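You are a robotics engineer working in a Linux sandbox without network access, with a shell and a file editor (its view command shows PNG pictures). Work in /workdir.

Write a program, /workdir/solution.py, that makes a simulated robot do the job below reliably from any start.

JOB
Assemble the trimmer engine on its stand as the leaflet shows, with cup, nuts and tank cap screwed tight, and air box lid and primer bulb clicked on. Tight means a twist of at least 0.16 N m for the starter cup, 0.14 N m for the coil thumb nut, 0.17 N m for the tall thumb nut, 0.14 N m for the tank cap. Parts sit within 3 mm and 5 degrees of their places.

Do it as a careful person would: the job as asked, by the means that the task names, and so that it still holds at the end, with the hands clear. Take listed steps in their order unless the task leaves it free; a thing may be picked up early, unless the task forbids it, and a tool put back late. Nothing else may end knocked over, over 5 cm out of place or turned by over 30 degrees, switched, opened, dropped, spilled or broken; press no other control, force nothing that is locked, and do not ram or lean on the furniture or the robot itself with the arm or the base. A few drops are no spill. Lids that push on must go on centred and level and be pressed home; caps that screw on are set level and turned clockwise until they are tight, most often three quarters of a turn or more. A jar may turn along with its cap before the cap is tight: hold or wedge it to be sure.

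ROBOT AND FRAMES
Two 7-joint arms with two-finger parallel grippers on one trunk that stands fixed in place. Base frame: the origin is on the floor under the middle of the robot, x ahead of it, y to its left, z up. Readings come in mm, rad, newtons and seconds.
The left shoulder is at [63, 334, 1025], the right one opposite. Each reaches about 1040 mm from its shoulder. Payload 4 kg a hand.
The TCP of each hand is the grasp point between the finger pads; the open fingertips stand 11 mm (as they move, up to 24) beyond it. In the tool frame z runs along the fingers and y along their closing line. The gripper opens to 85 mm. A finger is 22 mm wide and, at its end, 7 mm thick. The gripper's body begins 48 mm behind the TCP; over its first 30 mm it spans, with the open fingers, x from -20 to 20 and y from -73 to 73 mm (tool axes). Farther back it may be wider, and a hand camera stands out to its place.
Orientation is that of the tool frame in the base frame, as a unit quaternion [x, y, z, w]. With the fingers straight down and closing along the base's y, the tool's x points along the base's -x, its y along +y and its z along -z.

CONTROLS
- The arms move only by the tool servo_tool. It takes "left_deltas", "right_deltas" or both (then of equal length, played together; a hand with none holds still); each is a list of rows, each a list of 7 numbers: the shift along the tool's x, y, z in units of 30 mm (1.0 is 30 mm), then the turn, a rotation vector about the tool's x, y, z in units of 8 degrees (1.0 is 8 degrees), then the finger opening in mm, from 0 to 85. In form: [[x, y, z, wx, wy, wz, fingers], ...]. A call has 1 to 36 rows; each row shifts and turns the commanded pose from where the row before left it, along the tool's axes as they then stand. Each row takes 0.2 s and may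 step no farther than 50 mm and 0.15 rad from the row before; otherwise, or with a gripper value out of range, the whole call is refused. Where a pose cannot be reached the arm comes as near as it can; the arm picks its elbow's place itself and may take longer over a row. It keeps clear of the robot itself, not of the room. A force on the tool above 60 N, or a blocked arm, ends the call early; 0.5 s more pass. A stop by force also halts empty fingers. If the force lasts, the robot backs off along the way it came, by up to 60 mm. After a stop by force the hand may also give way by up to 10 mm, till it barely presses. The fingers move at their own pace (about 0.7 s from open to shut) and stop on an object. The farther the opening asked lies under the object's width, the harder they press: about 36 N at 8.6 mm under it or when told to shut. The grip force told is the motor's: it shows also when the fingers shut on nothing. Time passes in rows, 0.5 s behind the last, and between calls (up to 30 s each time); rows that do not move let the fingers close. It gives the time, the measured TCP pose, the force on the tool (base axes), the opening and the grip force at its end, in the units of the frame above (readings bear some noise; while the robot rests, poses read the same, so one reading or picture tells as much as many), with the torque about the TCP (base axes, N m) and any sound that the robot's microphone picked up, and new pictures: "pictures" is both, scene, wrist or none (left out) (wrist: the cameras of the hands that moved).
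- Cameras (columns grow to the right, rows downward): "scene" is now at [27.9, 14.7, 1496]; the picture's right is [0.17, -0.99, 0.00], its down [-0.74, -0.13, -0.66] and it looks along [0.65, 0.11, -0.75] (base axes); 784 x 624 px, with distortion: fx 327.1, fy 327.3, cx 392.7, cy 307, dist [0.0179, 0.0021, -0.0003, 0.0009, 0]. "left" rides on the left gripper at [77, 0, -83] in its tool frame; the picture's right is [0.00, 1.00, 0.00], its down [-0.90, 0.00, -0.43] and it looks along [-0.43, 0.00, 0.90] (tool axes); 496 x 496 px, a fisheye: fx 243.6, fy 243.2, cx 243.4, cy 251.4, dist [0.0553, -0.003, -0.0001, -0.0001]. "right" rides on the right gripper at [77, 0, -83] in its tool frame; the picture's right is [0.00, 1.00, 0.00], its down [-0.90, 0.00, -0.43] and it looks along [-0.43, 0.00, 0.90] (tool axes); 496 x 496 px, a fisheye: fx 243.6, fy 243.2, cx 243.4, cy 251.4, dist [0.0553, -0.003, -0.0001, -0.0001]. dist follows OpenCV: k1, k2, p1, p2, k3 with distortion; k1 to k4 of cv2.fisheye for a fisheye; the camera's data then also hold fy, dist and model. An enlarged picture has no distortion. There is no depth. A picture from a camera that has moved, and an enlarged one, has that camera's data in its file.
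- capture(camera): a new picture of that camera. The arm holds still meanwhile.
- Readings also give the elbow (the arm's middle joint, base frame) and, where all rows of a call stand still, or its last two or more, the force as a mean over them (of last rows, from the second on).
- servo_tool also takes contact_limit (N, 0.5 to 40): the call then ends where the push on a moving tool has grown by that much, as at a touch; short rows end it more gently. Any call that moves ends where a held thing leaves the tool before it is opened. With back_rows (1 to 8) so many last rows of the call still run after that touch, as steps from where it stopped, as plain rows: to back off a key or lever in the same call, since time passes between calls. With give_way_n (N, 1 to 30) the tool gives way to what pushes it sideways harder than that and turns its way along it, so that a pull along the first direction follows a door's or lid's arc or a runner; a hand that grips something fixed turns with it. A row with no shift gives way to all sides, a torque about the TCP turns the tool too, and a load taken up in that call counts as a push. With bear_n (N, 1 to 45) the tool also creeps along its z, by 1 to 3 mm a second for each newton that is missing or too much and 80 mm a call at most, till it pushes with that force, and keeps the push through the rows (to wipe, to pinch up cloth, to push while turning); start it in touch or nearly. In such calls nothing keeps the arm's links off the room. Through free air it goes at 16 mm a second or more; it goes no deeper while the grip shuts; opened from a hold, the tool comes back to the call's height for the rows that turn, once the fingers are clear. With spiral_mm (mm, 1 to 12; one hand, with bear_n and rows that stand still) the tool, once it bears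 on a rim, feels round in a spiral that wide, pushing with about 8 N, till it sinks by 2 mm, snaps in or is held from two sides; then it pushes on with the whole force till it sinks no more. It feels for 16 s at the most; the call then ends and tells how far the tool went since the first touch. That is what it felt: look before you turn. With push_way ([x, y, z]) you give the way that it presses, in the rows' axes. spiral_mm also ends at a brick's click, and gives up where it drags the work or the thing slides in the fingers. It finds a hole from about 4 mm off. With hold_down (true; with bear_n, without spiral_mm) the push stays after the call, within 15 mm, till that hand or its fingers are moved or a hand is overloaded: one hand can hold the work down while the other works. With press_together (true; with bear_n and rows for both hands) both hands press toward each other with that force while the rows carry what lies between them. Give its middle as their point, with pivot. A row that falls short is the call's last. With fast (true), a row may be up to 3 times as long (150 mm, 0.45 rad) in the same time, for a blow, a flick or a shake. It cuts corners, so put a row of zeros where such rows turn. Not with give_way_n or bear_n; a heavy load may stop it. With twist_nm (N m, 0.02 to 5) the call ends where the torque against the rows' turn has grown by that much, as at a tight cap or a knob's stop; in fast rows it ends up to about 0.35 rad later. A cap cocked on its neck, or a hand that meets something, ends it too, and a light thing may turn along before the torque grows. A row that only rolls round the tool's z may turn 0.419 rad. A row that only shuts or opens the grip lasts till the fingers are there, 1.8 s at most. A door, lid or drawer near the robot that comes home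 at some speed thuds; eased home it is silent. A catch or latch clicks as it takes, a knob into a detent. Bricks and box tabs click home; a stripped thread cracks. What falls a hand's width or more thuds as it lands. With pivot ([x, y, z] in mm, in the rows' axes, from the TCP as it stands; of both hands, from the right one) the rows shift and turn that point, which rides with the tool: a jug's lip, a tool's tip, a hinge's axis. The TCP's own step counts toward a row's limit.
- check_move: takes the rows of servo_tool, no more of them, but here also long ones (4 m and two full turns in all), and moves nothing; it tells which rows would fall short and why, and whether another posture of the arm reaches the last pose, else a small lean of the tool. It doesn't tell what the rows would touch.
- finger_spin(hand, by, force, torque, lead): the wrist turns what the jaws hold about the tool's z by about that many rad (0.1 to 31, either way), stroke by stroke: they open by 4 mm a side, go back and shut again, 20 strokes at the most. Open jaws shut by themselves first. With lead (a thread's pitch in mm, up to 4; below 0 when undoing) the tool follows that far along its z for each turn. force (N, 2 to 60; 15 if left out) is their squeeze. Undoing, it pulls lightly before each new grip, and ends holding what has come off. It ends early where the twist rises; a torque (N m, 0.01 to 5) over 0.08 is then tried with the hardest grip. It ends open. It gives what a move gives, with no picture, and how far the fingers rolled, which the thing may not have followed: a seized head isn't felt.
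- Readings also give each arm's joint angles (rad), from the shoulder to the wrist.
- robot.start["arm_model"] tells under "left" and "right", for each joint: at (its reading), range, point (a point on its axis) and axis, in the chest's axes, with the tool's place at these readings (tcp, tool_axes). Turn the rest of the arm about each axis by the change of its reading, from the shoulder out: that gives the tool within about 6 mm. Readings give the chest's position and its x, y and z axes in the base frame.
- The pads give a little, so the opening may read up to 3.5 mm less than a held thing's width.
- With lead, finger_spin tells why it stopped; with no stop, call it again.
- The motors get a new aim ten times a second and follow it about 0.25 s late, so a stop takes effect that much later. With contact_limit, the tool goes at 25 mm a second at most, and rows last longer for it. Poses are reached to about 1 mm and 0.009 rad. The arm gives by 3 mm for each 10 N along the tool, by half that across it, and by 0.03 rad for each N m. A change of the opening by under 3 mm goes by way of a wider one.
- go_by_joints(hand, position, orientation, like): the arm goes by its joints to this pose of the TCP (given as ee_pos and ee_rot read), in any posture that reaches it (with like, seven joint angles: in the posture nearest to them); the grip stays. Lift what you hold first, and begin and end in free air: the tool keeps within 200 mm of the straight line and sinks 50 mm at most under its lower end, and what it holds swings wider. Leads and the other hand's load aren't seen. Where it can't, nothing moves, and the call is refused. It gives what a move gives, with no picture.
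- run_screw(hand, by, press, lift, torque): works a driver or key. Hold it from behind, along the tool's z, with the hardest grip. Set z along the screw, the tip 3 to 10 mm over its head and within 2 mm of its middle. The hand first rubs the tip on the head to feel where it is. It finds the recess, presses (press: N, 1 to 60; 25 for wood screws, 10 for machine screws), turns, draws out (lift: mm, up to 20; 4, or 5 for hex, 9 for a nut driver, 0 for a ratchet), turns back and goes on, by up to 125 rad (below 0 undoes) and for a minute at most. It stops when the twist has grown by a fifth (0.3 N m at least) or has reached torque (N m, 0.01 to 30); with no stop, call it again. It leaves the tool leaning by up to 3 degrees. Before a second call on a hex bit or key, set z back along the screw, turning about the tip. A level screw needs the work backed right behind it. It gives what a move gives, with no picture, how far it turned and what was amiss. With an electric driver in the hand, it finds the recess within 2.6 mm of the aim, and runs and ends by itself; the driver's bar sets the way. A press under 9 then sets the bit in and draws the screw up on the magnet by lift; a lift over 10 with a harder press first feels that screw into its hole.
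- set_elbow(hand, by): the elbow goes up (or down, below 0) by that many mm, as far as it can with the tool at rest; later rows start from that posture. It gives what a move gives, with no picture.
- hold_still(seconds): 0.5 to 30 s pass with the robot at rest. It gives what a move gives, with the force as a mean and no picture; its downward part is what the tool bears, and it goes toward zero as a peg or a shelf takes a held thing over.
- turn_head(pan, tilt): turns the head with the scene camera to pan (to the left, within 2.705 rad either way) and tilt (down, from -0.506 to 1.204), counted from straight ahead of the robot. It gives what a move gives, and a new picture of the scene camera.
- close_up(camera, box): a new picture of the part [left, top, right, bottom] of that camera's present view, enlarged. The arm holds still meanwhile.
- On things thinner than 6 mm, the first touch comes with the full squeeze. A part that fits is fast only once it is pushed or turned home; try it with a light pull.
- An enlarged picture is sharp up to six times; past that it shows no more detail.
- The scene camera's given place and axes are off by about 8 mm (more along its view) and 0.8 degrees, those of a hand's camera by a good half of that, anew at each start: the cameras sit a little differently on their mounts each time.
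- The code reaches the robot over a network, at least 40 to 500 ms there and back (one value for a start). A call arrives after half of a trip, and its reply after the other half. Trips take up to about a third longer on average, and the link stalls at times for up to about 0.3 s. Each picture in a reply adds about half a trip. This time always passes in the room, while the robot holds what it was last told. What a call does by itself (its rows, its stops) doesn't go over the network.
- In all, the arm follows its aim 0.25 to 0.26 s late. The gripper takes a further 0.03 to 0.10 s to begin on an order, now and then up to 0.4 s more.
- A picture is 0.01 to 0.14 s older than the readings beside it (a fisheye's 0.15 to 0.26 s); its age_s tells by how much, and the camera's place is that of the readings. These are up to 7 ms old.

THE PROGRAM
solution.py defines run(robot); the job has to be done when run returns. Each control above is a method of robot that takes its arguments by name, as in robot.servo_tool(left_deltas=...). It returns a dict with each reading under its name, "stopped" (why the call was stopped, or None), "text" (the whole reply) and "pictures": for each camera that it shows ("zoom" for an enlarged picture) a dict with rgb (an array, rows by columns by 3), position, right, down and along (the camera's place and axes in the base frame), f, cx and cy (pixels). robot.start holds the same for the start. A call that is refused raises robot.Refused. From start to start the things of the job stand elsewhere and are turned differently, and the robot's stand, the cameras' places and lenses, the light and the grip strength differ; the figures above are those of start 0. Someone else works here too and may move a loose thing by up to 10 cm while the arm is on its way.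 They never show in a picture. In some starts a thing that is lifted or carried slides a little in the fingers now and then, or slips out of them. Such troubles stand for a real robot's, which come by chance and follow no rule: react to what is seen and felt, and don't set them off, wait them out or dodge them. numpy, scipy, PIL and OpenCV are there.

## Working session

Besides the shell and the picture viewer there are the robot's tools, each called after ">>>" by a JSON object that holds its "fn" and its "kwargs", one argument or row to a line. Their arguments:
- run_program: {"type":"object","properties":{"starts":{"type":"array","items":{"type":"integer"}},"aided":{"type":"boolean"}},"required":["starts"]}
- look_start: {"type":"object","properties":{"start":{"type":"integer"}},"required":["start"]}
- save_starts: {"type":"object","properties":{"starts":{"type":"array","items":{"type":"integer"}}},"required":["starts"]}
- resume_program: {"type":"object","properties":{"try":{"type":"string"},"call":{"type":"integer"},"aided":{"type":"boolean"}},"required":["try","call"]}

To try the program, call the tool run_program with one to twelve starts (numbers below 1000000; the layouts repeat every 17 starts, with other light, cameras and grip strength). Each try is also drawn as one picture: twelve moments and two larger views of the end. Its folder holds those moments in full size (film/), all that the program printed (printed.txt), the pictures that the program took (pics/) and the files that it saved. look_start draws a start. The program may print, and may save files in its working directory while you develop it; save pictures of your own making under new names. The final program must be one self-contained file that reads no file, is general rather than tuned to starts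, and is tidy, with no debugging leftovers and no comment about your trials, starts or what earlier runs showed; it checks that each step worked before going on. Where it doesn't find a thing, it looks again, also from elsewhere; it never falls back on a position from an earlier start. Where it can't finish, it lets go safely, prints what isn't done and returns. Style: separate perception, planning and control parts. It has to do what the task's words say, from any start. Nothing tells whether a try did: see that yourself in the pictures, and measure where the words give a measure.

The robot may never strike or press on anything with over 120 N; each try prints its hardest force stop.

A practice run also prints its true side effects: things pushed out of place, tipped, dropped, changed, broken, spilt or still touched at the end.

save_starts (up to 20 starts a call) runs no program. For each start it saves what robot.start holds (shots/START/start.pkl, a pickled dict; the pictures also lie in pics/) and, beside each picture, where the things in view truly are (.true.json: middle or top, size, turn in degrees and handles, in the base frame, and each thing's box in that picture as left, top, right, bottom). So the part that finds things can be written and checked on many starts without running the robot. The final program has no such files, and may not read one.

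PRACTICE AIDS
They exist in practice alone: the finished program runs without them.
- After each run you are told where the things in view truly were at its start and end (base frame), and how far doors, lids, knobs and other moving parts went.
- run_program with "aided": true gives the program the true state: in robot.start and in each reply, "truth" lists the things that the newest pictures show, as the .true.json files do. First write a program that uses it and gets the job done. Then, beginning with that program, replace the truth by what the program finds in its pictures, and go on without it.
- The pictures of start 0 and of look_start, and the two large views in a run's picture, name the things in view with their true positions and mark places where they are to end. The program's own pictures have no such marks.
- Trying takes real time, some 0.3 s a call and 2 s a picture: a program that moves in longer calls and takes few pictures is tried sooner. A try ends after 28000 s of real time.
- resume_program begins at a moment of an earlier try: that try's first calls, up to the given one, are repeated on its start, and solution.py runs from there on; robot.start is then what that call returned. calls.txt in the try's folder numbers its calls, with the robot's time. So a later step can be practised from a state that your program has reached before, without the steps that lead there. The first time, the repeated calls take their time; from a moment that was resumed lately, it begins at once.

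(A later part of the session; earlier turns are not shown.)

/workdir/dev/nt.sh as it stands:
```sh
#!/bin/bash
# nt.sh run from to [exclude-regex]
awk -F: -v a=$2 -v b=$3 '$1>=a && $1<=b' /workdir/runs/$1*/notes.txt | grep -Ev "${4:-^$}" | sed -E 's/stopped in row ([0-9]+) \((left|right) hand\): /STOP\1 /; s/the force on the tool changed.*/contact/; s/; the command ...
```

```bash
cd /workdir/dev; cat src/e_reach.py src/f_plan.py src/g_arm.py src/h_work.py
```

```text
# ======================================================================
# Planning: what the arms reach, and grips and paths that touch nothing else
# ======================================================================

UPPER_ARM, FOREARM, WRIST_BEHIND_TCP = 420.8, 314.4, 309.5
FARTHEST_WRIST, NEAREST_WRIST = 722.0, 320.0


def hand_pose(position, facing, tilt):
    """Fingers down, the camera's side facing a heading, the fingers leaning that way by `tilt`."""
    return frame(position) @ turn('z', facing) @ turn('x', 180) @ turn('y', tilt)


def viewing_pose(target, facing, tilt, distance, above=6.0):
    """The hand's pose that shows a target a little above the middle of its camera's picture."""
    camera = hand_pose((0, 0, 0), facing, tilt) @ CAMERA_MOUNT @ turn('x', above)
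    return hand_pose(np.asarray(target) - apply(camera, (0, 0, distance)), facing, tilt)


class Reach:
    """The space of one arm, told by the distance of its wrist from its shoulder."""

    def __init__(self, shoulder):
        self.shoulder = np.asarray(shoulder, float)

    def bearing(self, position):
        way = np.asarray(position)[:2] - self.shoulder[:2]
        return math.degrees(math.atan2(way[1], way[0]))

    def to_wrist(self, pose):
        return pose[:3, 3] - WRIST_BEHIND_TCP * pose[:3, 2] - self.shoulder

    def stretch(self, pose):
        return float(np.linalg.norm(self.to_wrist(pose)))

    def bends(self, pose):
        """The angles of shoulder, elbow and wrist in the arm's upright plane, with the elbow up."""
        way = self.to_wrist(pose)
        outward, stretch = math.hypot(*way[:2]), np.clip(self.stretch(pose), 150, UPPER_ARM + FOREARM - 1)
        raised = math.acos((UPPER_ARM ** 2 + stretch ** 2 - FOREARM ** 2) / (2 * UPPER_ARM * stretch))
        shoulder = math.atan2(outward, way[2]) - raised
        elbow = math.acos((stretch ** 2 - UPPER_ARM ** 2 - FOREARM ** 2) / (2 * UPPER_ARM * FOREARM))
        hand = math.pi - math.atan2(pose[:2, 2] @ way[:2] / outward, -pose[2, 2])
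        return np.degrees([shoulder, elbow, hand - shoulder - elbow])

    def swivel(self, pose, elbow):
        """How far an elbow is swung out of the arm's upright plane."""
        way = self.to_wrist(pose)
        aside = unit(np.cross(UP, way))
        return math.degrees(math.atan2(*np.array([aside, np.cross(unit(way), aside)]) @ (elbow - self.shoulder)))

    def roll(self, pose):
        """How far the hand is turned from facing away from the shoulder."""
        return wrap(math.degrees(math.atan2(pose[0, 1], -pose[1, 1])) - self.bearing(pose[:3, 3]))

    def margin(self, pose):
        """Positive where the pose is within comfortable reach."""
        stretch = self.stretch(pose)
        return min(FARTHEST_WRIST - stretch, stretch - NEAREST_WRIST, 140 - abs(self.roll(pose)),
                   2.5 * (self.bends(pose)[2] + 2))

    def eased(self, pose):
        """The pose, leant about its TCP by as little as brings it within reach."""
        axis = np.cross(UP, unit((pose[:3, 3] - self.shoulder) * (1, 1, 0)))
        for _ in range(60):
            stretch = self.stretch(pose)
            if NEAREST_WRIST - 5 <= stretch <= FARTHEST_WRIST + 3:
                break
            leant = twist(np.r_[0, 0, 0, axis * (-1 if stretch > FARTHEST_WRIST else 1)])
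            pose = frame(pose[:3, 3], leant[:3, :3] @ pose[:3, :3])
        return pose

    def between(self, start, end, stride=40.0):
        """Poses along a straight line, rolling the way that keeps the wrist off its stop."""
        turned = (self.roll(end) - self.roll(start)
                  + self.bearing(end[:3, 3]) - self.bearing(start[:3, 3]))
        rest = untwist(inverse(turn('z', turned) @ start) @ end)[3:]
        way = end[:3, 3] - start[:3, 3]
        count = math.ceil(max(np.linalg.norm(way) / stride, (abs(turned) + np.linalg.norm(rest)) / 7, 1e-6))
        return [frame(start[:3, 3] + share * way,
                      (turn('z', share * turned) @ start @ twist(np.r_[0, 0, 0, share * rest]))[:3, :3])
                for share in np.arange(1, count + 1) / count]


class Relief:
    """The height of whatever stands on the bench, on a millimetre grid round the stand."""

    HALF = np.array([450, 800])

    def __init__(self, things, stand):
        self.corner = stand[:2, 3] - self.HALF
        grid = np.full(2 * self.HALF[::-1], stand[2, 3], np.float32)
        layers = []
        for shape, pose in things:
            for hull in shape.hulls:
                points = apply(pose, hull)
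                layers += [(z, points[points[:, 2] > z - 12, :2])
                           for z in np.arange(points[:, 2].max(), points[:, 2].min(), -12)]
        for z, points in sorted(layers, key=first):
            cv2.fillConvexPoly(grid, cv2.convexHull((points - self.corner).round().astype(np.int32)), float(z))
        self.grids = {0: grid}

    def rise(self, points, margin):
        """How far points have to go up to be over all that lies within a margin of them."""
        if margin not in self.grids:
            disc = cv2.getStructuringElement(cv2.MORPH_ELLIPSE, (2 * margin + 1,) * 2)
            self.grids[margin] = cv2.dilate(self.grids[0], disc)
        x, y = np.clip((points[:, :2] - self.corner).round().astype(int), 0, 2 * self.HALF - 1).T
        return float((self.grids[margin][y, x] - points[:, 2]).max())

    def room(self, pose, gaps):
        """The free room (up to 6 mm) beside the fingers of a hand at these openings; 0 if it touches."""
        if self.rise(apply(pose, HAND_BODY.cloud), 6) > -6:
            return 0
        fingers = apply(pose, np.vstack([fingers_shape(round(gap)).cloud for gap in gaps]))
        return next((margin for margin in (6, 4, 2, 1) if self.rise(fingers, margin) < -0.5), 0)


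def grasp_pose(grip, facing, tilt):
    """The hand's pose in the frame of a part that it holds."""
    sine, cosine = math.sin(math.radians(tilt)), math.cos(math.radians(tilt))
    tip = grip.low + (PAD_HALF_WIDTH + grip.aside) * sine
    touch = (tip + grip.high) / 2
    return hand_pose((*grip.at, touch), facing, tilt) @ shift(-grip.aside, 0, (touch - tip) / cosine - fingertip(grip.width))


@dataclass
class Plan:
    """How a part gets to its seat: the arm's side, the grip, the hand's pose on the part, the part's last pose."""
    side: str
    grip: Grip
    grasp: np.ndarray
    seat: np.ndarray


APPROACH_ROOM, RELEASE_ROOM = 11.0, 7.0
HOVER = 40.0
STROKE = 90.0
CLIMB = 30.0


def awkwardness(reach, relief, pose, gaps, rise):
    """The cost of working at a pose and coming to it from above; infinite where that can't be done."""
    margin = min(reach.margin(pose), reach.margin(shift(z=rise) @ pose))
    room = margin >= 0 and relief.room(pose, gaps)
    if not room:
        return math.inf
    return (reach.roll(pose) / 25) ** 2 + max(0.0, 25 - margin) / 3 + 1.5 * (6 - room) ** 2


def plan_step(step, pose, stand, relief, reaches):
    """The handiest way to take a part from a pose to its seat, or None."""
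    kind, seat = step.kind, stand @ shift(*step.seat)
    sweep = (0, STROKE / 3, 2 * STROKE / 3, STROKE) if step.thread else (0,)
    best, lowest = None, math.inf
    for (side, reach), grip, tilt in product(reaches.items(), kind.grips, range(8, 45, 4)):
        base = tilt / 1.5 + 6 * kind.grips.index(grip)
        touching = grip.high - grip.low - (PAD_HALF_WIDTH + grip.aside) * math.sin(math.radians(tilt))
        if base >= lowest or touching < 3 or reach.margin(hand_pose(pose[:3, 3] + HOVER * UP, reach.bearing(pose[:3, 3]), tilt)) < -15:
            continue

        @lru_cache(maxsize=None)
        def placing(facing):
            return np.mean([awkwardness(reach, relief, seat @ grasp_pose(grip, facing - turned, tilt),
                                        (grip.width, grip.width + RELEASE_ROOM), step.entry + 12) for turned in sweep])

        for facing in range(0, 360, 10) if grip.heading is None else (grip.heading, grip.heading + 180):
            grasp = grasp_pose(grip, facing, tilt)
            cost = base + awkwardness(reach, relief, pose @ grasp, (grip.width, grip.width + APPROACH_ROOM), HOVER)
            for yaw in range(0, 360, kind.period or 10) if cost < lowest else ():
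                if cost + placing((facing + yaw) % 360) < lowest:
                    lowest = cost + placing((facing + yaw) % 360)
                    best = Plan(side, grip, grasp, seat @ turn('z', yaw))
    return best


def plan_path(reach, relief, start, end, load, stride, least=-math.inf):
    """Poses that lead from start to end over the relief, and no lower than `least` on the way.

    `load` are the points that ride on the hand.
    """
    line = [start, *reach.between(start, end, stride)]
    heights = np.full(len(line), max(least, min(start[2, 3], end[2, 3])))
    heights[[0, -1]] = np.maximum(heights[[0, -1]], (start[2, 3], end[2, 3]))
    apart = np.abs(np.subtract.outer(np.arange(len(line)), np.arange(len(line))))
    for _ in range(4):
        heights = (heights - CLIMB * apart).max(axis=1)
        heights = np.minimum(np.maximum.accumulate(heights), np.maximum.accumulate(heights[::-1])[::-1])
        path = [reach.eased(shift(z=height - pose[2, 3]) @ pose) for pose, height in zip(line, heights)]
        needed = heights.copy()
        for k, (a, b) in enumerate(zip(path, path[1:])):
            for share in (0.0, 0.33, 0.67, 1.0):
                pose = a @ twist(untwist(inverse(a) @ b) * share)
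                needed[k:k + 2] = np.maximum(needed[k:k + 2], pose[2, 3] + relief.rise(apply(pose, load), 12) + 8)
        if np.all(needed < heights + 1):
            break
        heights = needed
    return [*path, end]


# ======================================================================
# Control: moving the arms and taking pictures
# ======================================================================

class Trouble(Exception):
    """Something did not work; the step may be tried again."""


def camera_pose(picture):
    axes = np.array([picture['right'], picture['down'], picture['along']], float).T
    return frame(picture['position'], Rotation.from_matrix(axes).as_matrix())


def lens_pixels(lens, points):
    """Pixels of points, given in the camera's frame, in its full picture."""
    radius = np.maximum(np.hypot(points[:, 0], points[:, 1]), 1e-6)
    if lens.get('model') == 'fisheye':
        angle = np.arctan2(radius, points[:, 2])
        bent = angle * (1 + lens['dist'][0] * angle ** 2 + lens['dist'][1] * angle ** 4)
    else:
        slope = radius / np.maximum(points[:, 2], 1e-3)
        bent = slope * (1 + lens['dist'][0] * slope ** 2)
    return (lens['cx'], lens['cy']) + lens['f'] * points[:, :2] * (bent / radius)[:, None]


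def enlarge(robot, camera, lens, target, radius):
    """An enlarged picture of a ball round a target that is given in the camera's frame."""
    size = np.array(lens['rgb'].shape[1::-1])
    middle = lens_pixels(lens, target[None])[0]
    half = max(lens['f'] * math.atan2(radius, np.linalg.norm(target)), size[1] / 12) * size / size[1]
    half = np.minimum(half, size / 2)
    middle = np.clip(middle, half, size - half)
    return robot.close_up(camera=camera, box=[int(v) for v in (*(middle - half), *(middle + half))])['pictures']['zoom']


class Head:
    """The scene camera."""

    def __init__(self, robot):
        self.robot, self.lens = robot, robot.start['pictures']['scene']
        self.correction = np.eye(4)

    def face(self, target):
        way = np.asarray(target) - self.lens['position']
        pan, tilt = math.atan2(way[1], way[0]), math.atan2(-way[2], math.hypot(way[0], way[1]))
        self.lens = self.robot.turn_head(pan=pan, tilt=min(tilt, 1.2))['pictures']['scene']

    def look(self, target, radius):
        local = apply(inverse(camera_pose(self.lens) @ self.correction), target)
        picture = enlarge(self.robot, 'scene', self.lens, local, radius)
        return View(picture, camera_pose(picture) @ self.correction)


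class Arm:
    """One arm with its gripper and its camera."""

    def __init__(self, robot, side):
        self.robot, self.side = robot, side
        self.read(robot.start)
        joints = robot.start['arm_model'][side]['point']
        self.reach = Reach(np.add(robot.start['chest position'], (*joints[0][:2], joints[1][2])))
        self.lens = robot.start['pictures'][side]
        self.lens_offset = frame((self.pose @ CAMERA_MOUNT)[:3, 3] - self.lens['position'])
        self.mount = CAMERA_MOUNT
        self.opening = WIDEST

    def read(self, reply):
        side = self.side
        self.reply = reply
        self.pose = frame(reply[f'{side}_ee_pos'], Rotation.from_quat(reply[f'{side}_ee_rot']).as_matrix())
        self.gap = reply[f'{side}_finger_gap']
        self.joints = np.array(reply[f'{side}_joint angles'], float)
        self.force = np.array(reply.get(f'{side}_mean force', reply[f'{side}_wrist_force']), float)
        self.moment = np.array(reply[f'{side}_moment'], float)
        return reply

    @property
    def position(self):
        return self.pose[:3, 3]

    def rows(self, poses, stride=45.0):
        """Rows of servo_tool that lead through poses from where the hand is."""
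        rows, here = [], self.pose
        for pose in poses:
            way = untwist(inverse(here) @ pose)
            count = math.ceil(max(np.linalg.norm(way[:3]) / stride, np.linalg.norm(way[3:]) / 8, 1e-6))
            for k in range(count):
                back = Rotation.from_rotvec(-np.radians(way[3:]) * k / count)
                rows.append([*(back.apply(way[:3]) / count / 30), *(way[3:] / count / 8), self.opening])
            here = pose
        return [[float(value) for value in row] for row in rows]

    def still(self, count):
        return [[0.0] * 6 + [float(self.opening)]] * count

    def play(self, rows, **options):
        """Runs rows; gives why they were stopped, or None."""
        for begin in range(0, len(rows), 36):
            self.read(self.robot.servo_tool(**{f'{self.side}_deltas': rows[begin:begin + 36]},
                                            pictures='none', **options))
            if self.reply['stopped']:
                break
        return self.reply['stopped']

    def follow(self, poses, stride=45.0, rest=4, **options):
        return self.play(self.rows(poses, stride) + self.still(rest), **options)

    def home_in(self, pose, within=0.6, tries=3):
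        """Goes to a nearby pose and corrects the small error with which moves end."""
        for _ in range(tries):
            miss = untwist(inverse(pose) @ self.pose)
            if np.linalg.norm((self.position - pose[:3, 3])[:2]) < within and np.abs(miss).max() < 1.5:
                break
            self.follow([pose if np.abs(miss[3:]).max() > 0.7 else frame(pose[:3, 3], self.pose[:3, :3])], 12, rest=3)

    def down(self):
        """The way down in the tool's axes."""
        return (-self.pose[2, :3]).tolist()

    @property
    def heard_click(self):
        return any(word in self.reply['text'].partition('heard:')[2] for word in ('snap', 'click'))

    def set_opening(self, opening):
        self.opening = float(np.clip(opening, 0, WIDEST))
        self.play(self.still(3))

    def swing_to(self, pose):
        """Goes to a pose by the joints, into the plain posture with the elbow up."""
        sign = -1 if self.side == 'left' else 1
        shoulder, elbow, wrist = self.reach.bends(pose)
        like = (sign * self.reach.bearing(pose[:3, 3]), shoulder, 0, elbow, 0, wrist, sign * self.reach.roll(pose))
        self.read(self.robot.go_by_joints(
            hand=self.side, position=pose[:3, 3].tolist(),
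            orientation=Rotation.from_matrix(pose[:3, :3]).as_quat().tolist(), like=np.radians(like).tolist()))

    @property
    def contorted(self):
        """Whether the shoulder or the wrist has flipped toward its stops."""
        return self.joints[1] < 0 or np.abs(self.joints[[0, 2, 4]]).max() > 2.0

    def raise_elbow(self):
        if abs(self.reach.swivel(self.pose, np.array(self.reply[f'{self.side}_elbow']))) > 20:
            self.read(self.robot.set_elbow(hand=self.side, by=300))

    def look(self, target, radius):
        """An enlarged view of a ball round a target; it also brings the hand's pose up to date."""
        local = apply(inverse(self.pose @ self.mount), target)
        picture = enlarge(self.robot, self.side, self.lens, local, radius)
        self.pose = self.lens_offset @ camera_pose(picture) @ inverse(CAMERA_MOUNT)
        return View(picture, self.pose @ self.mount, [(fingers_shape(round(self.gap)), self.pose)])


@dataclass(eq=False)
class Part:
    """A part of the kit, its step, and its pose as last seen (None: not known)."""
    step: Step
    pose: np.ndarray = None
    done: bool = False

    @property
    def kind(self):
        return self.step.kind


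class Workplace:
    """The robot at its bench: what it knows of the things there, and how it gets about."""

    def __init__(self, robot):
        self.head = Head(robot)
        self.arms = {side: Arm(robot, side) for side in ('left', 'right')}
        self.reaches = {side: arm.reach for side, arm in self.arms.items()}
        self.parts = [Part(step) for step in STEPS]
        self.stand = self.leaflet = None

    @property
    def level(self):
        return self.stand[2, 3]

    def things(self, without=()):
        """Shapes and poses of all that is known to stand on the bench."""
        things = [(STAND, self.stand), (LEAFLET, self.leaflet)]
        things += [(part.kind.shape, part.pose) for part in self.parts if part not in without]
        return [thing for thing in things if thing[1] is not None]

    def relief(self, without=()):
        return Relief(self.things(without), self.stand)

    @staticmethod
    def rest_pose(arm):
        outward = np.sign(arm.reach.shoulder[1])
        return hand_pose(arm.reach.shoulder + (370, outward * 290, -65), outward * 40, 10)

    def travel(self, arm, pose, load=None):
        """Takes a hand to a pose over whatever is in the way: high when empty, low with a load."""
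        points = [HAND_BODY.cloud, fingers_shape(round(arm.gap)).cloud]
        if load is None:
            points.append(fingers_shape(round(arm.opening)).cloud)
            far = np.linalg.norm((pose[:3, 3] - arm.position)[:2]) > 60
            path = plan_path(arm.reach, self.relief(), arm.pose, pose, np.vstack(points), 36, self.level + 110 * far)
        else:
            path = plan_path(arm.reach, self.relief(), arm.pose, pose, np.vstack([*points, load]), 20)
        stopped = arm.follow(path, 48)
        note('travelled', len(path), arm.position - pose[:3, 3], arm.joints)
        if stopped or np.linalg.norm(arm.position - pose[:3, 3]) > 12:
            raise Trouble(f'the {arm.side} arm did not get there: {stopped}')
        arm.raise_elbow()

    def park(self, arm):
        if np.linalg.norm(arm.position - self.rest_pose(arm)[:3, 3]) > 30:
            self.travel(arm, self.rest_pose(arm))

    def make_way_for(self, arm):
        for other in self.arms.values():
            if other is not arm:
                self.park(other)

    def get_ready(self):
        """Clears the view, finds the stand and the leaflet, and calibrates the cameras on the stand."""
        for arm in self.arms.values():
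            arm.swing_to(self.rest_pose(arm))
        ahead = np.array([700.0, 50.0, 780.0])
        self.head.face(ahead)
        wide = self.head.look(ahead, 520)
        seen = find_stand(wide)
        self.stand, self.leaflet = seen, find_leaflet(wide, seen)
        close = self.head.look(apply(seen, STAND.middle), 240)
        stands = [self.calibrate(arm) for arm in self.arms.values()]
        self.stand = stands[0] @ twist(untwist(inverse(stands[0]) @ stands[1]) / 2)
        self.head.correction = calibrate_head(close, seen, self.stand)
        wide.pose = wide.pose @ self.head.correction
        self.leaflet = find_leaflet(wide, self.stand)

    def calibrate(self, arm):
        """Looks at the stand from four sides; corrects the hand's camera and gives the stand's pose."""
        target, views = apply(self.stand, (30, 0, 50)), []
        for aside, tilt, distance in ((0, 24, 270), (-55, 44, 255), (0, 30, 215), (55, 44, 255)):
            pose = viewing_pose(target, arm.reach.bearing(target) + aside, tilt, distance)
            arm.follow([arm.reach.eased(between) for between in arm.reach.between(arm.pose, pose)], rest=4)
            arm.raise_elbow()
            arm.play(arm.still(2))
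            views.append(arm.look(target, 175))
        error, stand, support = calibrate_hand(views, self.stand)
        arm.mount = arm.mount @ error
        note('calibrated', arm.side, untwist(error), stand[:3, 3], heading(stand), support)
        self.park(arm)
        return stand

    def survey(self):
        """Looks for the loose parts on the bench with the scene camera."""
        self.make_way_for(None)
        loose = [part for part in self.parts if not part.done]
        views = [self.head.look(apply(self.stand, (-10, y, 10)), 235) for y in (-320, 0, 320)]
        poses = find_parts(views, [part.kind for part in loose], self.level, self.things(without=loose))
        for part, pose in zip(loose, poses):
            note('survey', part.kind.name, None if pose is None else pose[:2, 3]) if pose is None or part.pose is not None and np.linalg.norm((pose - part.pose)[:2, 3]) > 4 else None
            part.pose = pose
```

```bash
cd /workdir/dev; for s in 0 1 2 3 5 17; do echo "== $s"; grep -E 'TWISTS|TROUBLE|SPIRAL|SLID|heard|inspected|pressed|touch|lowered|survey|####' ../runs/024_start$s/notes.txt | sed -E 's/stopped in row ([0-9]+) \((left|right) hand\): /STOP\1 /; s/the force on the tool changed.*/contact/; s/; the commanded pose is now the measured one//' | cut -c1-200; done | head -150
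```

```text
== 0
38: #### 7 primer bulb right tilt 8.00 21 t 99.20
51: lowered at [0.81 -0.18 1.0 -0.18 -0.12 -0.26] F [-0.98 -1.9 3.6] M [-0.03 0.01 -0.01] 21.00 
52: pressed at [0.89 -0.30 0.94 -0.18 -0.12 -0.26] F [-2.6 -1.6 7.0] M [-0.04 0.04 -0.01] 21.00 
53: pressed at [0.59 -0.48 0.05 -0.06 -0.23 -0.25] F [-5.1 -3.9 11.9] M [-0.05 0.09 -0.01] 21.00 heard: snap
56: inspected [0.21 -0.51 1.3 0.37 0.05 0.00] 0.97
56: #### 8 air filter right tilt 16.00 42 t 146.10
58: TROUBLE it is not where it was
64: #### 8 air filter right tilt 16.00 42 t 160.80
74: SLID
78: lowered at [-0.04 0.57 -0.09 0.01 0.06 -0.02] F [1.2 -0.82 2.2] M [-0.04 -0.01 -0.01] 42.00 
81: inspected [0.45 0.36 0.92 -0.50 0.44 -0.02] 1.00
81: #### 9 air box lid right tilt 16.00 55.50 t 201.20
94: lowered at [0.05 -0.33 1.9 -0.19 -0.44 -0.14] F [-0.30 0.34 2.6] M [-0.02 -0.02 0.01] 55.50 
95: pressed at [0.61 -0.03 1.7 -0.19 -0.55 -0.14] F [-1.5 -1.1 6.5] M [0.01 0.07 0.01] 55.50 
96: pressed at [0.71 -0.17 1.8 -0.06 -0.56 -0.24] F [-4.2 -2.5 12.2] M [0.00 0.18 -0.03] 55.50 
99: inspected [-0.20 -0.29 2.8 0.05 -0.05 -0.19] 1.00
101: touch at [0.84 0.65 1.7 0.10 -0.25 -0.05] F [0.50 0.40 3.9] M [0.01 0.01 0.00] 22.60 
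102: pressed at [1.4 0.44 0.89 0.21 -0.36 -0.03] F [-1.4 -0.19 8.6] M [-0.05 0.08 0.01] 22.60 
103: pressed at [1.4 0.86 0.18 0.22 -0.61 -0.14] F [-5.8 -2.3 17.1] M [-0.16 0.21 -0.03] 22.60 heard: snap
105: inspected [-0.26 -0.49 1.7 0.25 0.19 -0.22] 0.99
105: #### 10 tank mount left tilt 8.00 12 t 153.20
119: lowered at [0.57 -0.25 -0.29 0.12 -0.16 -0.16] F [-0.20 0.25 2.5] M [-0.03 0.01 -0.01] 11.40 
122: inspected [0.03 0.42 -0.23 -0.03 0.24 -0.00] 0.92
122: #### 11 tank mount left tilt 8.00 12 t 285.20
134: lowered at [-0.21 0.96 0.17 0.09 0.22 0.19] F [1.2 0.40 1.1] M [-0.02 0.01 -0.03] 12.00 STOP7 contact
137: inspected [0.02 0.04 -0.01 -0.04 0.34 0.00] 0.95
137: #### 12 fuel tank left tilt 8.00 31 t 315.80
150: lowered at [0.00 -0.03 0.47 -0.10 -0.09 -0.20] F [-0.94 0.78 2.8] M [0.00 0.05 0.02] 31.10 
153: inspected [0.15 0.08 0.57 0.13 -0.00 0.20] 0.94
153: #### 13 tank cap left tilt 8.00 41 t 347.10
167: lowered at [0.28 0.33 7.2 -0.04 -0.35 -0.35] F [0.49 0.33 4.0] M [0.05 0.03 0.01] 41.00 
188: TWISTS [0.05 0.18 0.22] 41.40 
191: inspected [0.42 -0.09 -0.14 -0.02 0.38 -0.00] 0.95
191: #### 14 fan cover left tilt 8.00 54 t 449.00
205: lowered at [0.64 -0.06 0.10 0.08 -0.38 -0.21] F [-0.60 0.77 4.0] M [-0.17 0.04 -0.04] 53.30 
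208: inspected [-0.09 -0.03 -0.27 0.25 -0.24 0.06] 0.94
208: #### 15 pull starter right tilt 20.00 49 t 254.70
223: lowered at [0.40 -0.05 -0.17 -0.01 -0.10 -0.12] F [-0.15 0.05 1.9] M [-0.14 -0.12 0.05] 48.10 
226: inspected [-0.12 -0.09 -0.16 0.66 0.17 -0.01] 0.82
226: #### 16 tall thumb nut right tilt 32.00 23.60 t 525.60
240: lowered at [0.00 -1.2 5.9 -0.22 0.03 -0.44] F [1.4 -0.07 2.2] M [0.02 -0.08 -0.02] 23.90 
315: TWISTS [0.07 0.18 0.13 0.16 0.16 0.18 0.10 -0.06 0.15 0.21 0.14 0.04 0.07 0.04 0.01 0.08 0.02 0.00 0.05 0.02 0.01 0.01 -0.03 0.03] 0.10 
318: inspected [0.11 0.05 -3.8 -0.10 0.29 -0.00] 0.77
== 1
38: #### 7 primer bulb right tilt 8.00 21 t 88.00
50: lowered at [0.95 0.20 1.2 0.08 -0.44 -0.42] F [-2.8 -0.97 5.0] M [0.00 0.08 0.02] 20.30 
51: pressed at [1.1 0.16 1.1 0.07 -0.55 -0.42] F [-3.9 -0.70 7.1] M [0.01 0.11 -0.03] 20.30 
52: pressed at [0.41 0.23 0.29 0.19 -0.45 -0.41] F [-6.2 -1.9 12.0] M [0.01 0.22 -0.01] 20.30 heard: snap
55: inspected [0.03 -0.18 0.28 0.23 -0.08 0.00] 1.00
55: #### 8 air filter left tilt 20.00 42 t 53.80
70: lowered at [-0.72 0.38 -0.06 -0.10 0.17 0.04] F [-0.34 0.06 2.8] M [0.02 0.04 0.02] 42.10 
73: inspected [0.04 0.44 -0.29 -0.59 -0.15 0.05] 1.00
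73: #### 9 air box lid right tilt 16.00 55.50 t 130.80
88: lowered at [1.2 -0.28 5.8 0.44 -0.11 0.31] F [-2.1 -1.4 6.7] M [0.07 0.18 0.02] 56.10 
89: SPIRAL at [0.73 0.42 1.4 -0.32 -0.80 -0.03] F [-1.9 -1.4 7.4] M [0.06 -0.02 -0.01] 56.10 heard: snap | STOP2 it sank and bears again, or is held from two sides
90: pressed at [0.78 0.42 1.4 -0.32 -0.92 -0.03] F [-3.0 -1.9 6.5] M [-0.06 0.15 -0.04] 56.10 
91: pressed at [0.88 0.36 1.3 -0.43 -0.92 -0.04] F [-5.8 -2.7 12.0] M [-0.13 0.17 -0.05] 56.10 
94: inspected [0.22 0.37 2.0 -0.42 0.16 0.10] 1.00
96: touch at [0.50 -0.34 1.6 -0.09 -0.11 -0.03] F [-2.4 -1.7 4.5] M [-0.03 0.06 0.08] 22.60 
97: pressed at [0.97 0.75 1.3 0.14 -0.45 0.01] F [-3.7 -1.9 10.3] M [-0.09 0.16 -0.03] 21.50 
98: pressed at [0.96 0.94 1.0 0.25 -0.57 0.02] F [-5.9 -2.5 17.3] M [-0.19 0.24 -0.03] 21.90 
99: pressed at [1.1 1.1 0.94 0.14 -0.70 0.01] F [-9.9 -4.5 25.6] M [-0.25 0.37 -0.08] 22.50 
100: pressed at [1.5 1.3 1.0 0.03 -0.81 -0.01] F [-13.7 -5.9 33.9] M [-0.44 0.50 -0.09] 23.00 
101: pressed at [1.8 1.2 1.7 -0.18 -0.70 -0.16] F [-17.6 -7.5 41.9] M [0.00 0.06 0.00] 20.90 stops so far: 1 | STOP5 the arm was blocked
103: inspected [0.14 0.42 1.7 -0.31 0.27 -0.01] 1.00
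103: #### 10 tank mount left tilt 8.00 12 t 165.10
117: lowered at [-0.48 -0.04 0.18 -0.44 0.02 0.11] F [-2.0 2.0 3.5] M [0.09 0.02 0.03] 11.00 stops so far: 1
120: inspected [-0.06 -0.49 1.6 0.58 0.13 0.00] 0.96
120: #### 11 tank mount left tilt 8.00 12 t 249.80
132: lowered at [0.51 0.23 13.2 0.00 -0.18 0.09] F [-1.3 0.10 1.5] M [-0.02 0.04 0.03] 11.40 stops so far: 1 | STOP5 contact
133: SPIRAL at [-0.29 0.21 0.21 0.17 -0.37 0.10] F [-1.8 0.11 4.8] M [0.00 0.01 0.02] 11.40 stops so far: 1 | STOP2 it sank and bears again, or is held from two sides
136: inspected [-0.22 -0.30 1.9 0.52 0.06 -0.00] 0.93
136: #### 12 fuel tank left tilt 8.00 31 t 275.30
149: lowered at [0.14 -0.16 0.67 -0.04 0.03 -0.07] F [-0.91 0.45 4.5] M [-0.01 0.07 0.01] 31.80 stops so far: 1
152: inspected [-0.19 0.16 0.49 0.08 0.03 -0.35] 0.94
152: #### 13 tank cap left tilt 8.00 41 t 301.20
164: lowered at [0.46 -0.13 7.3 -0.06 -0.01 -0.27] F [-2.7 0.58 4.4] M [0.04 -0.01 0.00] 41.60 stops so far: 1
185: TWISTS [0.06 0.16 0.24] 41.20 stops so far: 1
188: inspected [-0.13 -0.01 1.5 0.18 -0.05 -0.00] 0.97
188: #### 14 fan cover left tilt 8.00 54 t 387.40
202: lowered at [1.1 -0.12 0.20 -0.05 -0.13 0.01] F [-2.4 0.14 2.5] M [0.10 -0.05 0.01] 53.10 stops so far: 1
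205: inspected [0.40 -0.03 -0.22 0.21 -0.29 0.29] 0.94
205: #### 15 pull starter right tilt 20.00 49 t 224.30
218: lowered at [0.96 0.33 0.41 0.04 -0.24 -0.30] F [-2.4 -0.75 0.49] M [-0.07 0.03 -0.13] 48.10 stops so far: 1
221: inspected [0.54 0.22 0.00 0.61 -0.18 -0.37] 0.77
221: #### 16 tall thumb nut right tilt 32.00 23.60 t 447.30
235: lowered at [-0.11 -0.23 6.2 -0.46 0.01 -0.33] F [-0.26 -0.71 2.3] M [0.00 0.01 0.02] 24.00 stops so far: 1
298: TWISTS [0.08 0.01 0.12 0.16 0.22 0.24 0.20 0.24 0.21 0.28] 23.30 stops so far: 1
301: inspected [-0.09 0.08 -1.2 -0.15 -0.15 0.00] 0.83
== 2
37: #### 0 flywheel left tilt 8.00 34 t 56.00
50: lowered at [0.11 0.02 0.13 -0.09 -0.01 0.26] F [-2.6 1.9 1.6] M [0.03 0.04 0.02] 33.80 
53: inspected [-0.15 -0.49 1.3 0.21 0.22 0.00] 0.91
53: #### 1 starter cup left tilt 8.00 35 t 132.40
67: lowered at [-0.40 -0.35 4.6 0.06 0.23 0.25] F [-1.7 2.0 4.0] M [0.04 0.04 0.02] 34.60 
96: TWISTS [0.22 0.18 0.25] 36.10 
99: inspected [0.10 0.05 1.1 -0.38 -0.23 0.00] 0.93
99: #### 2 coil spacer left tilt 8.00 14 t 258.30
109: SLID
112: lowered at [-0.33 0.08 0.21 -0.54 -0.21 -0.10] F [-0.67 -0.70 3.8] M [0.00 -0.02 0.00] 13.60 
115: inspected [0.02 0.16 0.78 -0.02 0.28 -0.00] 1.00
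115: #### 3 coil spacer left tilt 24.00 14 t 287.60
129: lowered at [0.41 0.02 0.56 -0.35 0.09 0.02] F [-0.64 -1.3 3.4] M [-0.02 -0.04 0.00] 13.30 
132: inspected [-0.28 0.25 1.3 -0.08 0.15 0.00] 0.99
132: #### 4 ignition coil left tilt 12.00 21.60 t 317.60
146: lowered at [-0.17 -0.40 0.29 -0.18 -0.07 -0.09] F [-2.3 0.53 4.3] M [0.04 0.03 0.01] 21.80 
149: inspected [-0.50 0.44 1.2 -0.89 0.24 -0.15] 0.80
149: #### 6 coil thumb nut left tilt 12.00 19.60 t 353.90
163: lowered at [-0.05 -0.23 4.7 -0.45 -0.13 -0.13] F [-1.1 0.62 2.9] M [0.00 0.01 0.04] 19.40 
239: TWISTS [0.12 0.06 0.12 0.05 0.01 0.06 0.01 0.01 -0.06 -0.01 0.13 0.15 0.12 0.11 0.20 0.20 0.17 0.14 0.13 0.13 0.10 0.12 0.01 0.09] 20.10 
242: inspected [-0.13 -0.08 1.9 0.44 -0.07 -0.00] 0.99
== 3
37: #### 7 primer bulb right tilt 8.00 21 t 86.20
39: TROUBLE it is not where it was
45: #### 7 primer bulb right tilt 8.00 21 t 108.60
55: SLID
58: lowered at [0.50 0.23 1.9 -0.22 0.07 0.12] F [-3.6 -1.6 4.1] M [0.03 0.05 0.02] 19.60 
59: pressed at [0.74 0.34 0.87 -0.25 -0.04 0.12] F [-4.4 -2.2 6.6] M [-0.02 0.07 0.00] 19.60 
60: pressed at [1.1 0.23 -1.0 -0.16 -0.18 0.12] F [-6.5 -3.0 11.3] M [-0.05 0.14 0.01] 19.60 heard: snap
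63: inspected [0.19 0.01 0.47 -0.15 0.02 -0.00] 0.98
63: #### 8 air filter right tilt 16.00 42 t 145.80
76: lowered at [-0.10 -0.31 0.07 0.16 -0.16 0.02] F [2.5 2.9 0.11] M [0.06 -0.06 0.01] 42.00 
79: inspected [-0.27 -0.02 0.69 0.12 0.08 0.13] 0.99
79: #### 9 air box lid right tilt 16.00 55.50 t 169.90
94: lowered at [0.85 0.07 2.2 0.11 -0.22 -0.04] F [-1.9 0.32 3.2] M [0.00 0.04 0.00] 55.40 
95: pressed at [0.95 0.27 2.1 0.11 -0.22 -0.04] F [-3.3 -0.29 6.5] M [-0.09 0.08 0.00] 55.40 
96: pressed at [0.56 0.37 1.1 0.11 -0.44 -0.04] F [-6.0 -1.7 12.2] M [-0.08 0.08 0.03] 55.40 heard: snap
99: inspected [0.17 0.41 1.5 -0.35 0.28 -0.02] 0.98
99: #### 10 tank mount left tilt 8.00 12 t 102.50
114: lowered at [-0.59 -0.06 -0.44 0.23 0.16 -0.12] F [-0.02 0.43 2.5] M [0.05 0.00 0.01] 11.60 
117: inspected [-0.09 0.07 0.74 0.12 0.28 -0.00] 0.92
117: #### 11 tank mount left tilt 8.00 12 t 237.60
131: lowered at [-0.79 0.45 -0.26 0.33 -0.17 0.43] F [0.55 -0.88 4.8] M [-0.01 0.00 0.01] 11.80 
134: inspected [-0.13 0.11 1.1 0.13 0.27 0.00] 0.93
134: #### 12 fuel tank left tilt 20.00 31 t 266.00
147: lowered at [0.15 -0.53 0.64 -0.34 -0.21 0.08] F [-1.9 -0.30 3.2] M [0.00 0.06 -0.02] 31.40 
150: inspected [-0.10 -0.06 1.1 0.39 -0.06 -0.05] 0.85
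150: #### 13 tank cap left tilt 8.00 41 t 293.90
164: lowered at [0.90 -0.34 6.9 -0.23 0.32 -0.09] F [-2.9 -0.58 4.9] M [-0.06 0.10 0.01] 42.30 
184: TWISTS [0.03 0.23] 40.60 
187: inspected [0.11 0.14 0.77 -0.25 0.09 -0.00] 0.96
187: #### 14 fan cover left tilt 8.00 54 t 383.80
199: lowered at [0.66 0.48 -0.12 -0.04 -0.17 -0.17] F [-0.38 -2.0 3.0] M [-0.28 0.03 0.07] 53.70 
202: inspected [0.35 0.47 0.16 -0.04 -0.34 0.01] 0.90
202: #### 15 pull starter right tilt 20.00 49 t 209.40
216: lowered at [0.36 -0.71 0.14 -0.04 -0.14 0.05] F [0.43 1.2 2.3] M [0.01 0.02 0.00] 47.60 
219: inspected [0.13 -0.28 -0.39 1.2 0.18 -0.08] 0.85
219: #### 16 tall thumb nut right tilt 32.00 23.60 t 445.20
234: lowered at [-0.27 -0.18 5.5 -0.38 0.00 -0.17] F [-1.7 -1.1 4.6] M [-0.01 -0.02 0.04] 23.40 STOP5 contact
```

```bash
cd /workdir/dev; for s in 0 1 2 3 5 17; do echo "== $s"; grep -E 'TWISTS|TROUBLE|SPIRAL|SLID|heard|inspected|pressed|touch|lowered|survey|####' ../runs/024_start$s/notes.txt | sed -E 's/stopped in row ([0-9]+) \((left|right) hand\): /STOP\1 /; s/the force on the tool changed.*/contact/; s/; the commanded pose is now the measured one//' | cut -c1-200; done | tail -n +151
```

```text
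311: TWISTS [0.17 0.22 0.16 0.15 0.12 -0.03 0.02 -0.03 0.03 0.02 0.00 0.02 0.03 -0.00 0.05 -0.02 0.01 -0.01 0.05 -0.01 0.02 -0.01 0.01 0.04] 0.00 
314: inspected [0.10 0.32 -0.38 -0.44 0.25 0.00] 1.00
== 5
38: #### 0 flywheel left tilt 8.00 34 t 55.90
52: lowered at [0.48 0.13 -0.45 0.06 0.01 0.20] F [-2.9 2.0 2.1] M [-0.01 0.07 -0.01] 34.10 
55: inspected [0.63 -0.29 0.62 0.40 0.31 -0.00] 0.93
55: #### 1 starter cup left tilt 8.00 35 t 133.90
69: lowered at [-0.15 -0.37 4.4 0.03 0.09 -0.30] F [-0.83 -0.90 2.7] M [0.06 0.06 0.00] 34.90 
98: TWISTS [0.21 0.21 0.26] 36.20 
101: inspected [-0.21 -0.33 0.74 0.03 -0.43 0.00] 0.92
101: #### 2 coil spacer left tilt 8.00 14 t 256.20
111: SLID
115: lowered at [0.30 -0.67 0.58 -0.29 -0.27 -0.07] F [-2.1 1.1 4.5] M [0.02 0.01 0.01] 13.90 
118: inspected [0.07 -0.44 -0.53 0.29 0.22 -0.00] 1.00
118: #### 3 coil spacer left tilt 20.00 14 t 286.80
130: lowered at [0.69 -0.13 -0.12 -0.07 0.09 -0.12] F [-4.0 -0.81 4.0] M [-0.03 0.05 0.03] 14.30 
133: inspected [0.03 -0.09 0.21 0.14 0.45 -0.00] 0.95
133: #### 4 ignition coil left tilt 12.00 21.60 t 313.80
145: lowered at [-0.11 -0.56 0.06 -0.23 0.02 0.21] F [-0.03 -1.3 2.3] M [0.06 0.00 0.01] 22.00 
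148: inspected [0.34 -0.66 0.49 0.59 -0.17 -0.28] 0.57
148: #### 6 coil thumb nut left tilt 12.00 19.60 t 344.90
162: lowered at [-0.11 -0.81 4.5 -0.19 0.20 -0.21] F [-1.5 -0.63 2.6] M [0.02 0.00 -0.01] 19.70 
221: TWISTS [0.09 0.08 0.11 0.16 0.10 0.18 0.21 0.21 0.21] 18.70 
224: inspected [-0.17 -0.24 0.27 0.42 -0.04 0.00] 0.96
== 17
38: #### 7 primer bulb right tilt 8.00 21 t 86.80
51: lowered at [0.35 -0.08 1.0 0.07 0.13 -0.52] F [0.21 -0.25 2.7] M [-0.01 -0.02 0.00] 20.70 
52: pressed at [0.84 0.13 0.86 0.21 -0.21 -0.49] F [-1.7 -0.35 6.4] M [-0.06 0.00 0.02] 20.70 
53: pressed at [0.46 0.14 -0.34 0.32 -0.09 -0.48] F [-5.1 -1.4 11.9] M [0.01 0.11 0.03] 20.70 heard: snap
56: inspected [-0.06 -0.13 -0.55 0.16 -0.05 0.00] 1.00
56: #### 8 air filter right tilt 16.00 42 t 126.30
69: lowered at [-0.02 -0.13 -0.64 0.11 0.10 -0.38] F [0.24 0.08 1.7] M [-0.03 -0.06 -0.03] 42.10 
72: inspected [-0.19 -0.10 0.55 0.08 -0.09 -0.15] 0.91
72: #### 9 air box lid right tilt 16.00 55.50 t 148.80
85: lowered at [1.5 -0.55 5.7 -0.25 -0.14 -0.13] F [-0.89 -1.0 6.7] M [-0.02 0.21 0.05] 55.50 
86: SPIRAL at [1.7 -0.38 1.7 -0.38 -2.5 -0.85] F [-1.6 -0.40 7.8] M [0.03 0.00 0.02] 55.50 STOP2 it sank and bears again, or is held from two sides
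87: pressed at [1.7 -0.12 1.5 -0.29 -2.6 -0.72] F [-3.9 -1.4 5.9] M [-0.01 0.04 0.06] 55.50 
88: pressed at [1.7 0.04 1.3 -0.17 -2.6 -0.71] F [-6.7 -3.1 12.5] M [-0.09 0.14 0.07] 55.50 
91: inspected [0.25 -0.04 2.3 -0.16 0.48 -0.61] 0.99
93: touch at [0.83 -0.16 1.5 0.10 -0.16 -0.08] F [-2.3 -0.50 4.8] M [-0.03 0.03 -0.01] 21.50 
94: pressed at [1.1 -0.06 0.95 0.10 -0.28 -0.08] F [-4.2 -1.8 9.6] M [-0.07 0.14 0.03] 22.20 
95: pressed at [0.81 -0.06 -0.16 0.09 -0.39 -0.08] F [-7.7 -3.0 17.1] M [-0.18 0.28 -0.05] 22.80 heard: snap
97: inspected [0.06 -0.15 1.6 -0.01 -0.03 -0.47] 0.98
97: #### 10 tank mount left tilt 8.00 12 t 52.60
110: lowered at [0.13 0.44 -1.2 0.16 0.06 0.16] F [-1.6 0.69 4.4] M [0.00 -0.01 0.00] 11.30 
113: inspected [-0.02 -0.40 0.52 0.21 0.32 -0.00] 0.90
113: #### 11 tank mount left tilt 8.00 12 t 224.90
127: lowered at [-0.60 0.24 -1.0 0.00 0.11 0.21] F [0.26 0.86 4.9] M [0.02 -0.02 -0.02] 12.10 
130: inspected [0.11 -0.36 -0.08 0.20 0.47 0.00] 0.94
130: #### 12 fuel tank left tilt 8.00 31 t 253.50
142: lowered at [0.65 0.85 5.9 0.22 -0.00 -0.41] F [0.10 0.40 -1.7] M [0.06 -0.05 -0.01] 31.10 STOP5 contact
143: SPIRAL at [0.12 0.35 -1.0 1.8 0.48 -2.9] F [0.50 0.27 6.8] M [-0.11 0.12 0.15] 31.10 
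146: inspected [0.18 0.09 0.95 -0.09 0.17 0.63] 0.87
146: #### 13 tank cap left tilt 8.00 41 t 295.00
159: lowered at [-0.37 -0.65 6.5 0.10 -0.20 -0.17] F [-0.72 0.71 4.3] M [0.03 0.03 0.01] 40.90 
180: TWISTS [0.07 0.17 0.24] 41.60 
183: inspected [0.20 -0.20 0.51 0.05 0.20 0.00] 0.96
183: #### 14 fan cover left tilt 8.00 54 t 381.40
195: lowered at [1.1 0.34 -0.45 0.08 -0.40 -0.23] F [-0.31 -0.02 2.7] M [-0.21 0.00 -0.04] 53.30 
198: inspected [0.53 0.11 -0.03 -0.01 -0.32 0.06] 0.92
198: #### 15 pull starter right tilt 20.00 49 t 201.00
201: TROUBLE it is not where it was
207: #### 15 pull starter right tilt 20.00 49 t 427.60
219: lowered at [0.10 0.66 -0.27 -0.05 0.02 -0.31] F [-0.27 -0.19 0.56] M [-0.20 -0.08 -0.03] 48.00 
222: inspected [-0.09 0.76 -0.10 0.78 0.07 -0.36] 0.83
222: #### 16 tall thumb nut right tilt 32.00 23.60 t 456.20
230: SLID
235: lowered at [0.37 -0.48 7.6 -0.08 -0.29 -0.00] F [0.07 0.47 4.0] M [0.04 0.05 -0.01] 23.90 
254: TROUBLE the fingers lost it on its thread
262: survey tall thumb nut None
262: TROUBLE it is not to be seen
267: survey tall thumb nut None
267: TROUBLE it is not to be seen
274: survey tall thumb nut None
274: TROUBLE it is not to be seen
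```

```bash
cd /workdir/dev; ./nt.sh 024_start0 238 320 | cut -c1-150
```

```text
239: aimed at [0.48 -0.16 14.3 -0.02 0.15 -0.29] F [0.13 0.30 -0.32] M [-0.02 0.01 0.02] 23.90 
240: lowered at [0.00 -1.2 5.9 -0.22 0.03 -0.44] F [1.4 -0.07 2.2] M [0.02 -0.08 -0.02] 23.90 
241: stroke at [-0.54 -0.61 5.4 -0.54 0.25 -90.3] F [-2.5 -2.4 5.7] M [-0.03 0.04 -0.03] 23.90 
242:    back 0.25 [0.07 1.3 -2.1 0.17 0.29 0.06]
243: stroke at [-0.07 -0.41 2.8 -0.10 0.03 -89.8] F [3.1 -0.50 0.70] M [-0.06 -0.05 0.02] 23.90 
244:    back 0.50 [-0.04 0.04 -1.5 -0.05 0.29 0.26]
245: stroke at [0.03 -0.30 3.8 -0.16 0.04 -90.1] F [0.10 1.6 0.10] M [0.01 0.03 0.00] 24.10 
246:    back 0.75 [-0.14 0.26 -0.17 -0.20 -0.25 -0.23]
247: stroke at [0.02 -0.25 5.1 0.19 0.27 -90.0] F [-1.8 -0.20 1.7] M [0.00 -0.01 -0.06] 23.90 
248:    back 1.00 [0.61 -0.46 0.54 0.18 -0.04 0.14]
249: stroke at [0.12 -1.1 5.4 -0.02 -0.23 -90.1] F [3.1 0.50 0.80] M [0.03 0.00 -0.01] 24.20 
250:    back 1.25 [0.41 0.25 0.28 -0.01 0.02 -0.09]
251: stroke at [-0.04 -1.0 4.5 -0.06 0.16 -90.1] F [2.5 -0.60 1.3] M [0.01 -0.03 0.03] 23.80 
252:    back 1.50 [-0.48 0.11 0.42 0.07 0.05 0.20]
253: stroke at [0.31 -0.24 4.6 -0.04 -0.01 -90.0] F [-0.20 -1.5 2.6] M [-0.03 -0.02 -0.03] 24.20 
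254:    back 1.75 [0.28 -0.52 -0.14 0.08 0.13 -0.14]
255: stroke at [-0.07 -1.1 3.8 -0.05 -0.21 -90.0] F [0.10 -0.80 2.0] M [-0.04 -0.01 -0.04] 23.70 
256:    back 2.00 [-0.05 0.08 -0.17 0.10 0.03 0.11]
257: stroke at [0.04 -0.98 4.1 -0.24 -0.05 -90.1] F [1.9 0.10 0.60] M [0.04 -0.14 0.03] 24.00 
258:    back 2.25 [-0.55 0.98 -0.62 -0.15 0.03 -0.20]
259: stroke at [0.07 -0.10 3.6 -0.09 -0.02 -89.9] F [-0.40 -2.2 3.4] M [-0.03 -0.05 -0.08] 24.10 
260:    back 2.50 [0.49 -0.15 0.96 -0.00 -0.14 -0.08]
261: stroke at [0.09 -0.69 4.2 -0.16 0.04 -90.1] F [-0.60 -2.7 2.2] M [0.02 0.06 -0.01] 24.10 
262:    back 2.75 [-0.18 0.01 -0.01 0.18 -0.04 0.14]
263: stroke at [0.17 -0.48 3.0 -0.08 0.18 -90.0] F [-0.50 -2.8 0.50] M [0.00 0.02 -0.04] 24.10 
264:    back 3.00 [1.0 0.25 -0.37 -0.04 0.04 -0.00]
265: stroke at [-0.04 -1.7 3.0 -0.26 -0.03 -90.0] F [2.0 -0.30 1.2] M [0.03 0.00 0.02] 24.00 
266:    back 3.25 [0.07 0.49 0.48 -0.01 0.02 -0.09]
267: stroke at [0.10 -0.83 3.2 -0.39 -0.24 -90.1] F [1.1 -0.80 2.2] M [-0.04 0.02 0.02] 24.00 
268:    back 3.50 [-0.33 0.51 0.06 -0.05 -0.14 0.07]
269: stroke at [-0.04 -0.13 2.4 0.25 -0.10 -90.1] F [-1.9 -1.0 1.1] M [0.00 0.02 0.00] 24.00 
270:    back 3.75 [0.20 -0.64 0.76 -0.01 0.12 0.17]
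271: stroke at [0.18 -0.88 2.3 0.17 -0.19 -90.1] F [0.40 0.10 1.0] M [0.03 0.06 -0.07] 23.90 
272:    back 4.00 [-0.12 -0.95 0.40 -0.01 0.20 -0.16]
273: stroke at [0.20 -0.86 1.7 -0.06 -0.20 -90.4] F [-1.1 0.90 2.1] M [-0.02 -0.08 0.00] 24.10 
274:    back 4.25 [-0.21 0.58 -0.21 -0.20 -0.05 0.29]
275: stroke at [0.15 -0.63 0.98 0.30 0.02 -90.0] F [0.30 -0.10 0.30] M [0.05 0.02 -0.04] 24.00 
276:    back 4.50 [0.25 1.1 -0.47 0.07 0.03 -0.40]
277: stroke at [0.35 -1.2 1.3 0.53 -0.01 -90.2] F [2.2 1.0 2.0] M [0.00 0.00 -0.02] 23.70 
278:    back 4.75 [-0.14 -0.55 -0.29 0.11 -0.13 0.12]
279: stroke at [0.11 -0.32 0.68 0.21 0.10 -90.0] F [-1.7 0.90 1.1] M [-0.01 0.08 0.03] 23.60 
280:    back 5.00 [0.82 -0.37 0.92 0.12 0.05 0.04]
281: stroke at [0.36 -1.4 1.3 0.04 -0.29 -90.0] F [0.10 -1.6 1.0] M [0.02 -0.04 -0.04] 23.70 
282:    back 5.25 [0.30 0.19 -0.48 0.19 -0.20 0.14]
283: stroke at [-0.00 -0.41 0.32 0.12 -0.15 -89.9] F [3.8 1.9 0.30] M [-0.03 0.00 0.04] 23.60 
284:    back 5.50 [-1.4 0.13 0.46 -0.00 -0.14 -0.08]
285: stroke at [0.11 0.71 0.62 -0.41 -0.39 -89.9] F [1.5 1.2 -0.10] M [-0.04 -0.05 0.00] 23.30 
286:    back 5.75 [0.38 -0.03 0.17 -0.28 0.10 -0.07]
287: stroke at [-0.07 -0.92 0.43 -0.16 0.04 -90.1] F [-0.70 -3.0 1.8] M [0.00 -0.02 -0.02] 23.50 
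288:    back 6.00 [-0.07 0.33 0.90 -0.01 0.12 0.17]
289: stroke at [0.18 -0.29 0.47 -0.21 -0.20 -80.8] F [-0.60 -0.40 -0.20] M [0.09 -0.07 -0.08] 23.40 STOP12 the torque grew by the amount asked
290:    back 6.23 [-0.02 -0.12 1.4 -0.52 0.08 0.20]
315: TWISTS [0.07 0.18 0.13 0.16 0.16 0.18 0.10 -0.06 0.15 0.21 0.14 0.04 0.07 0.04 0.01 0.08 0.02 0.00 0.05 0.02 0.01 0.01 -0.03 0.03] 0.10 
318: inspected [0.11 0.05 -3.8 -0.10 0.29 -0.00] 0.77
```

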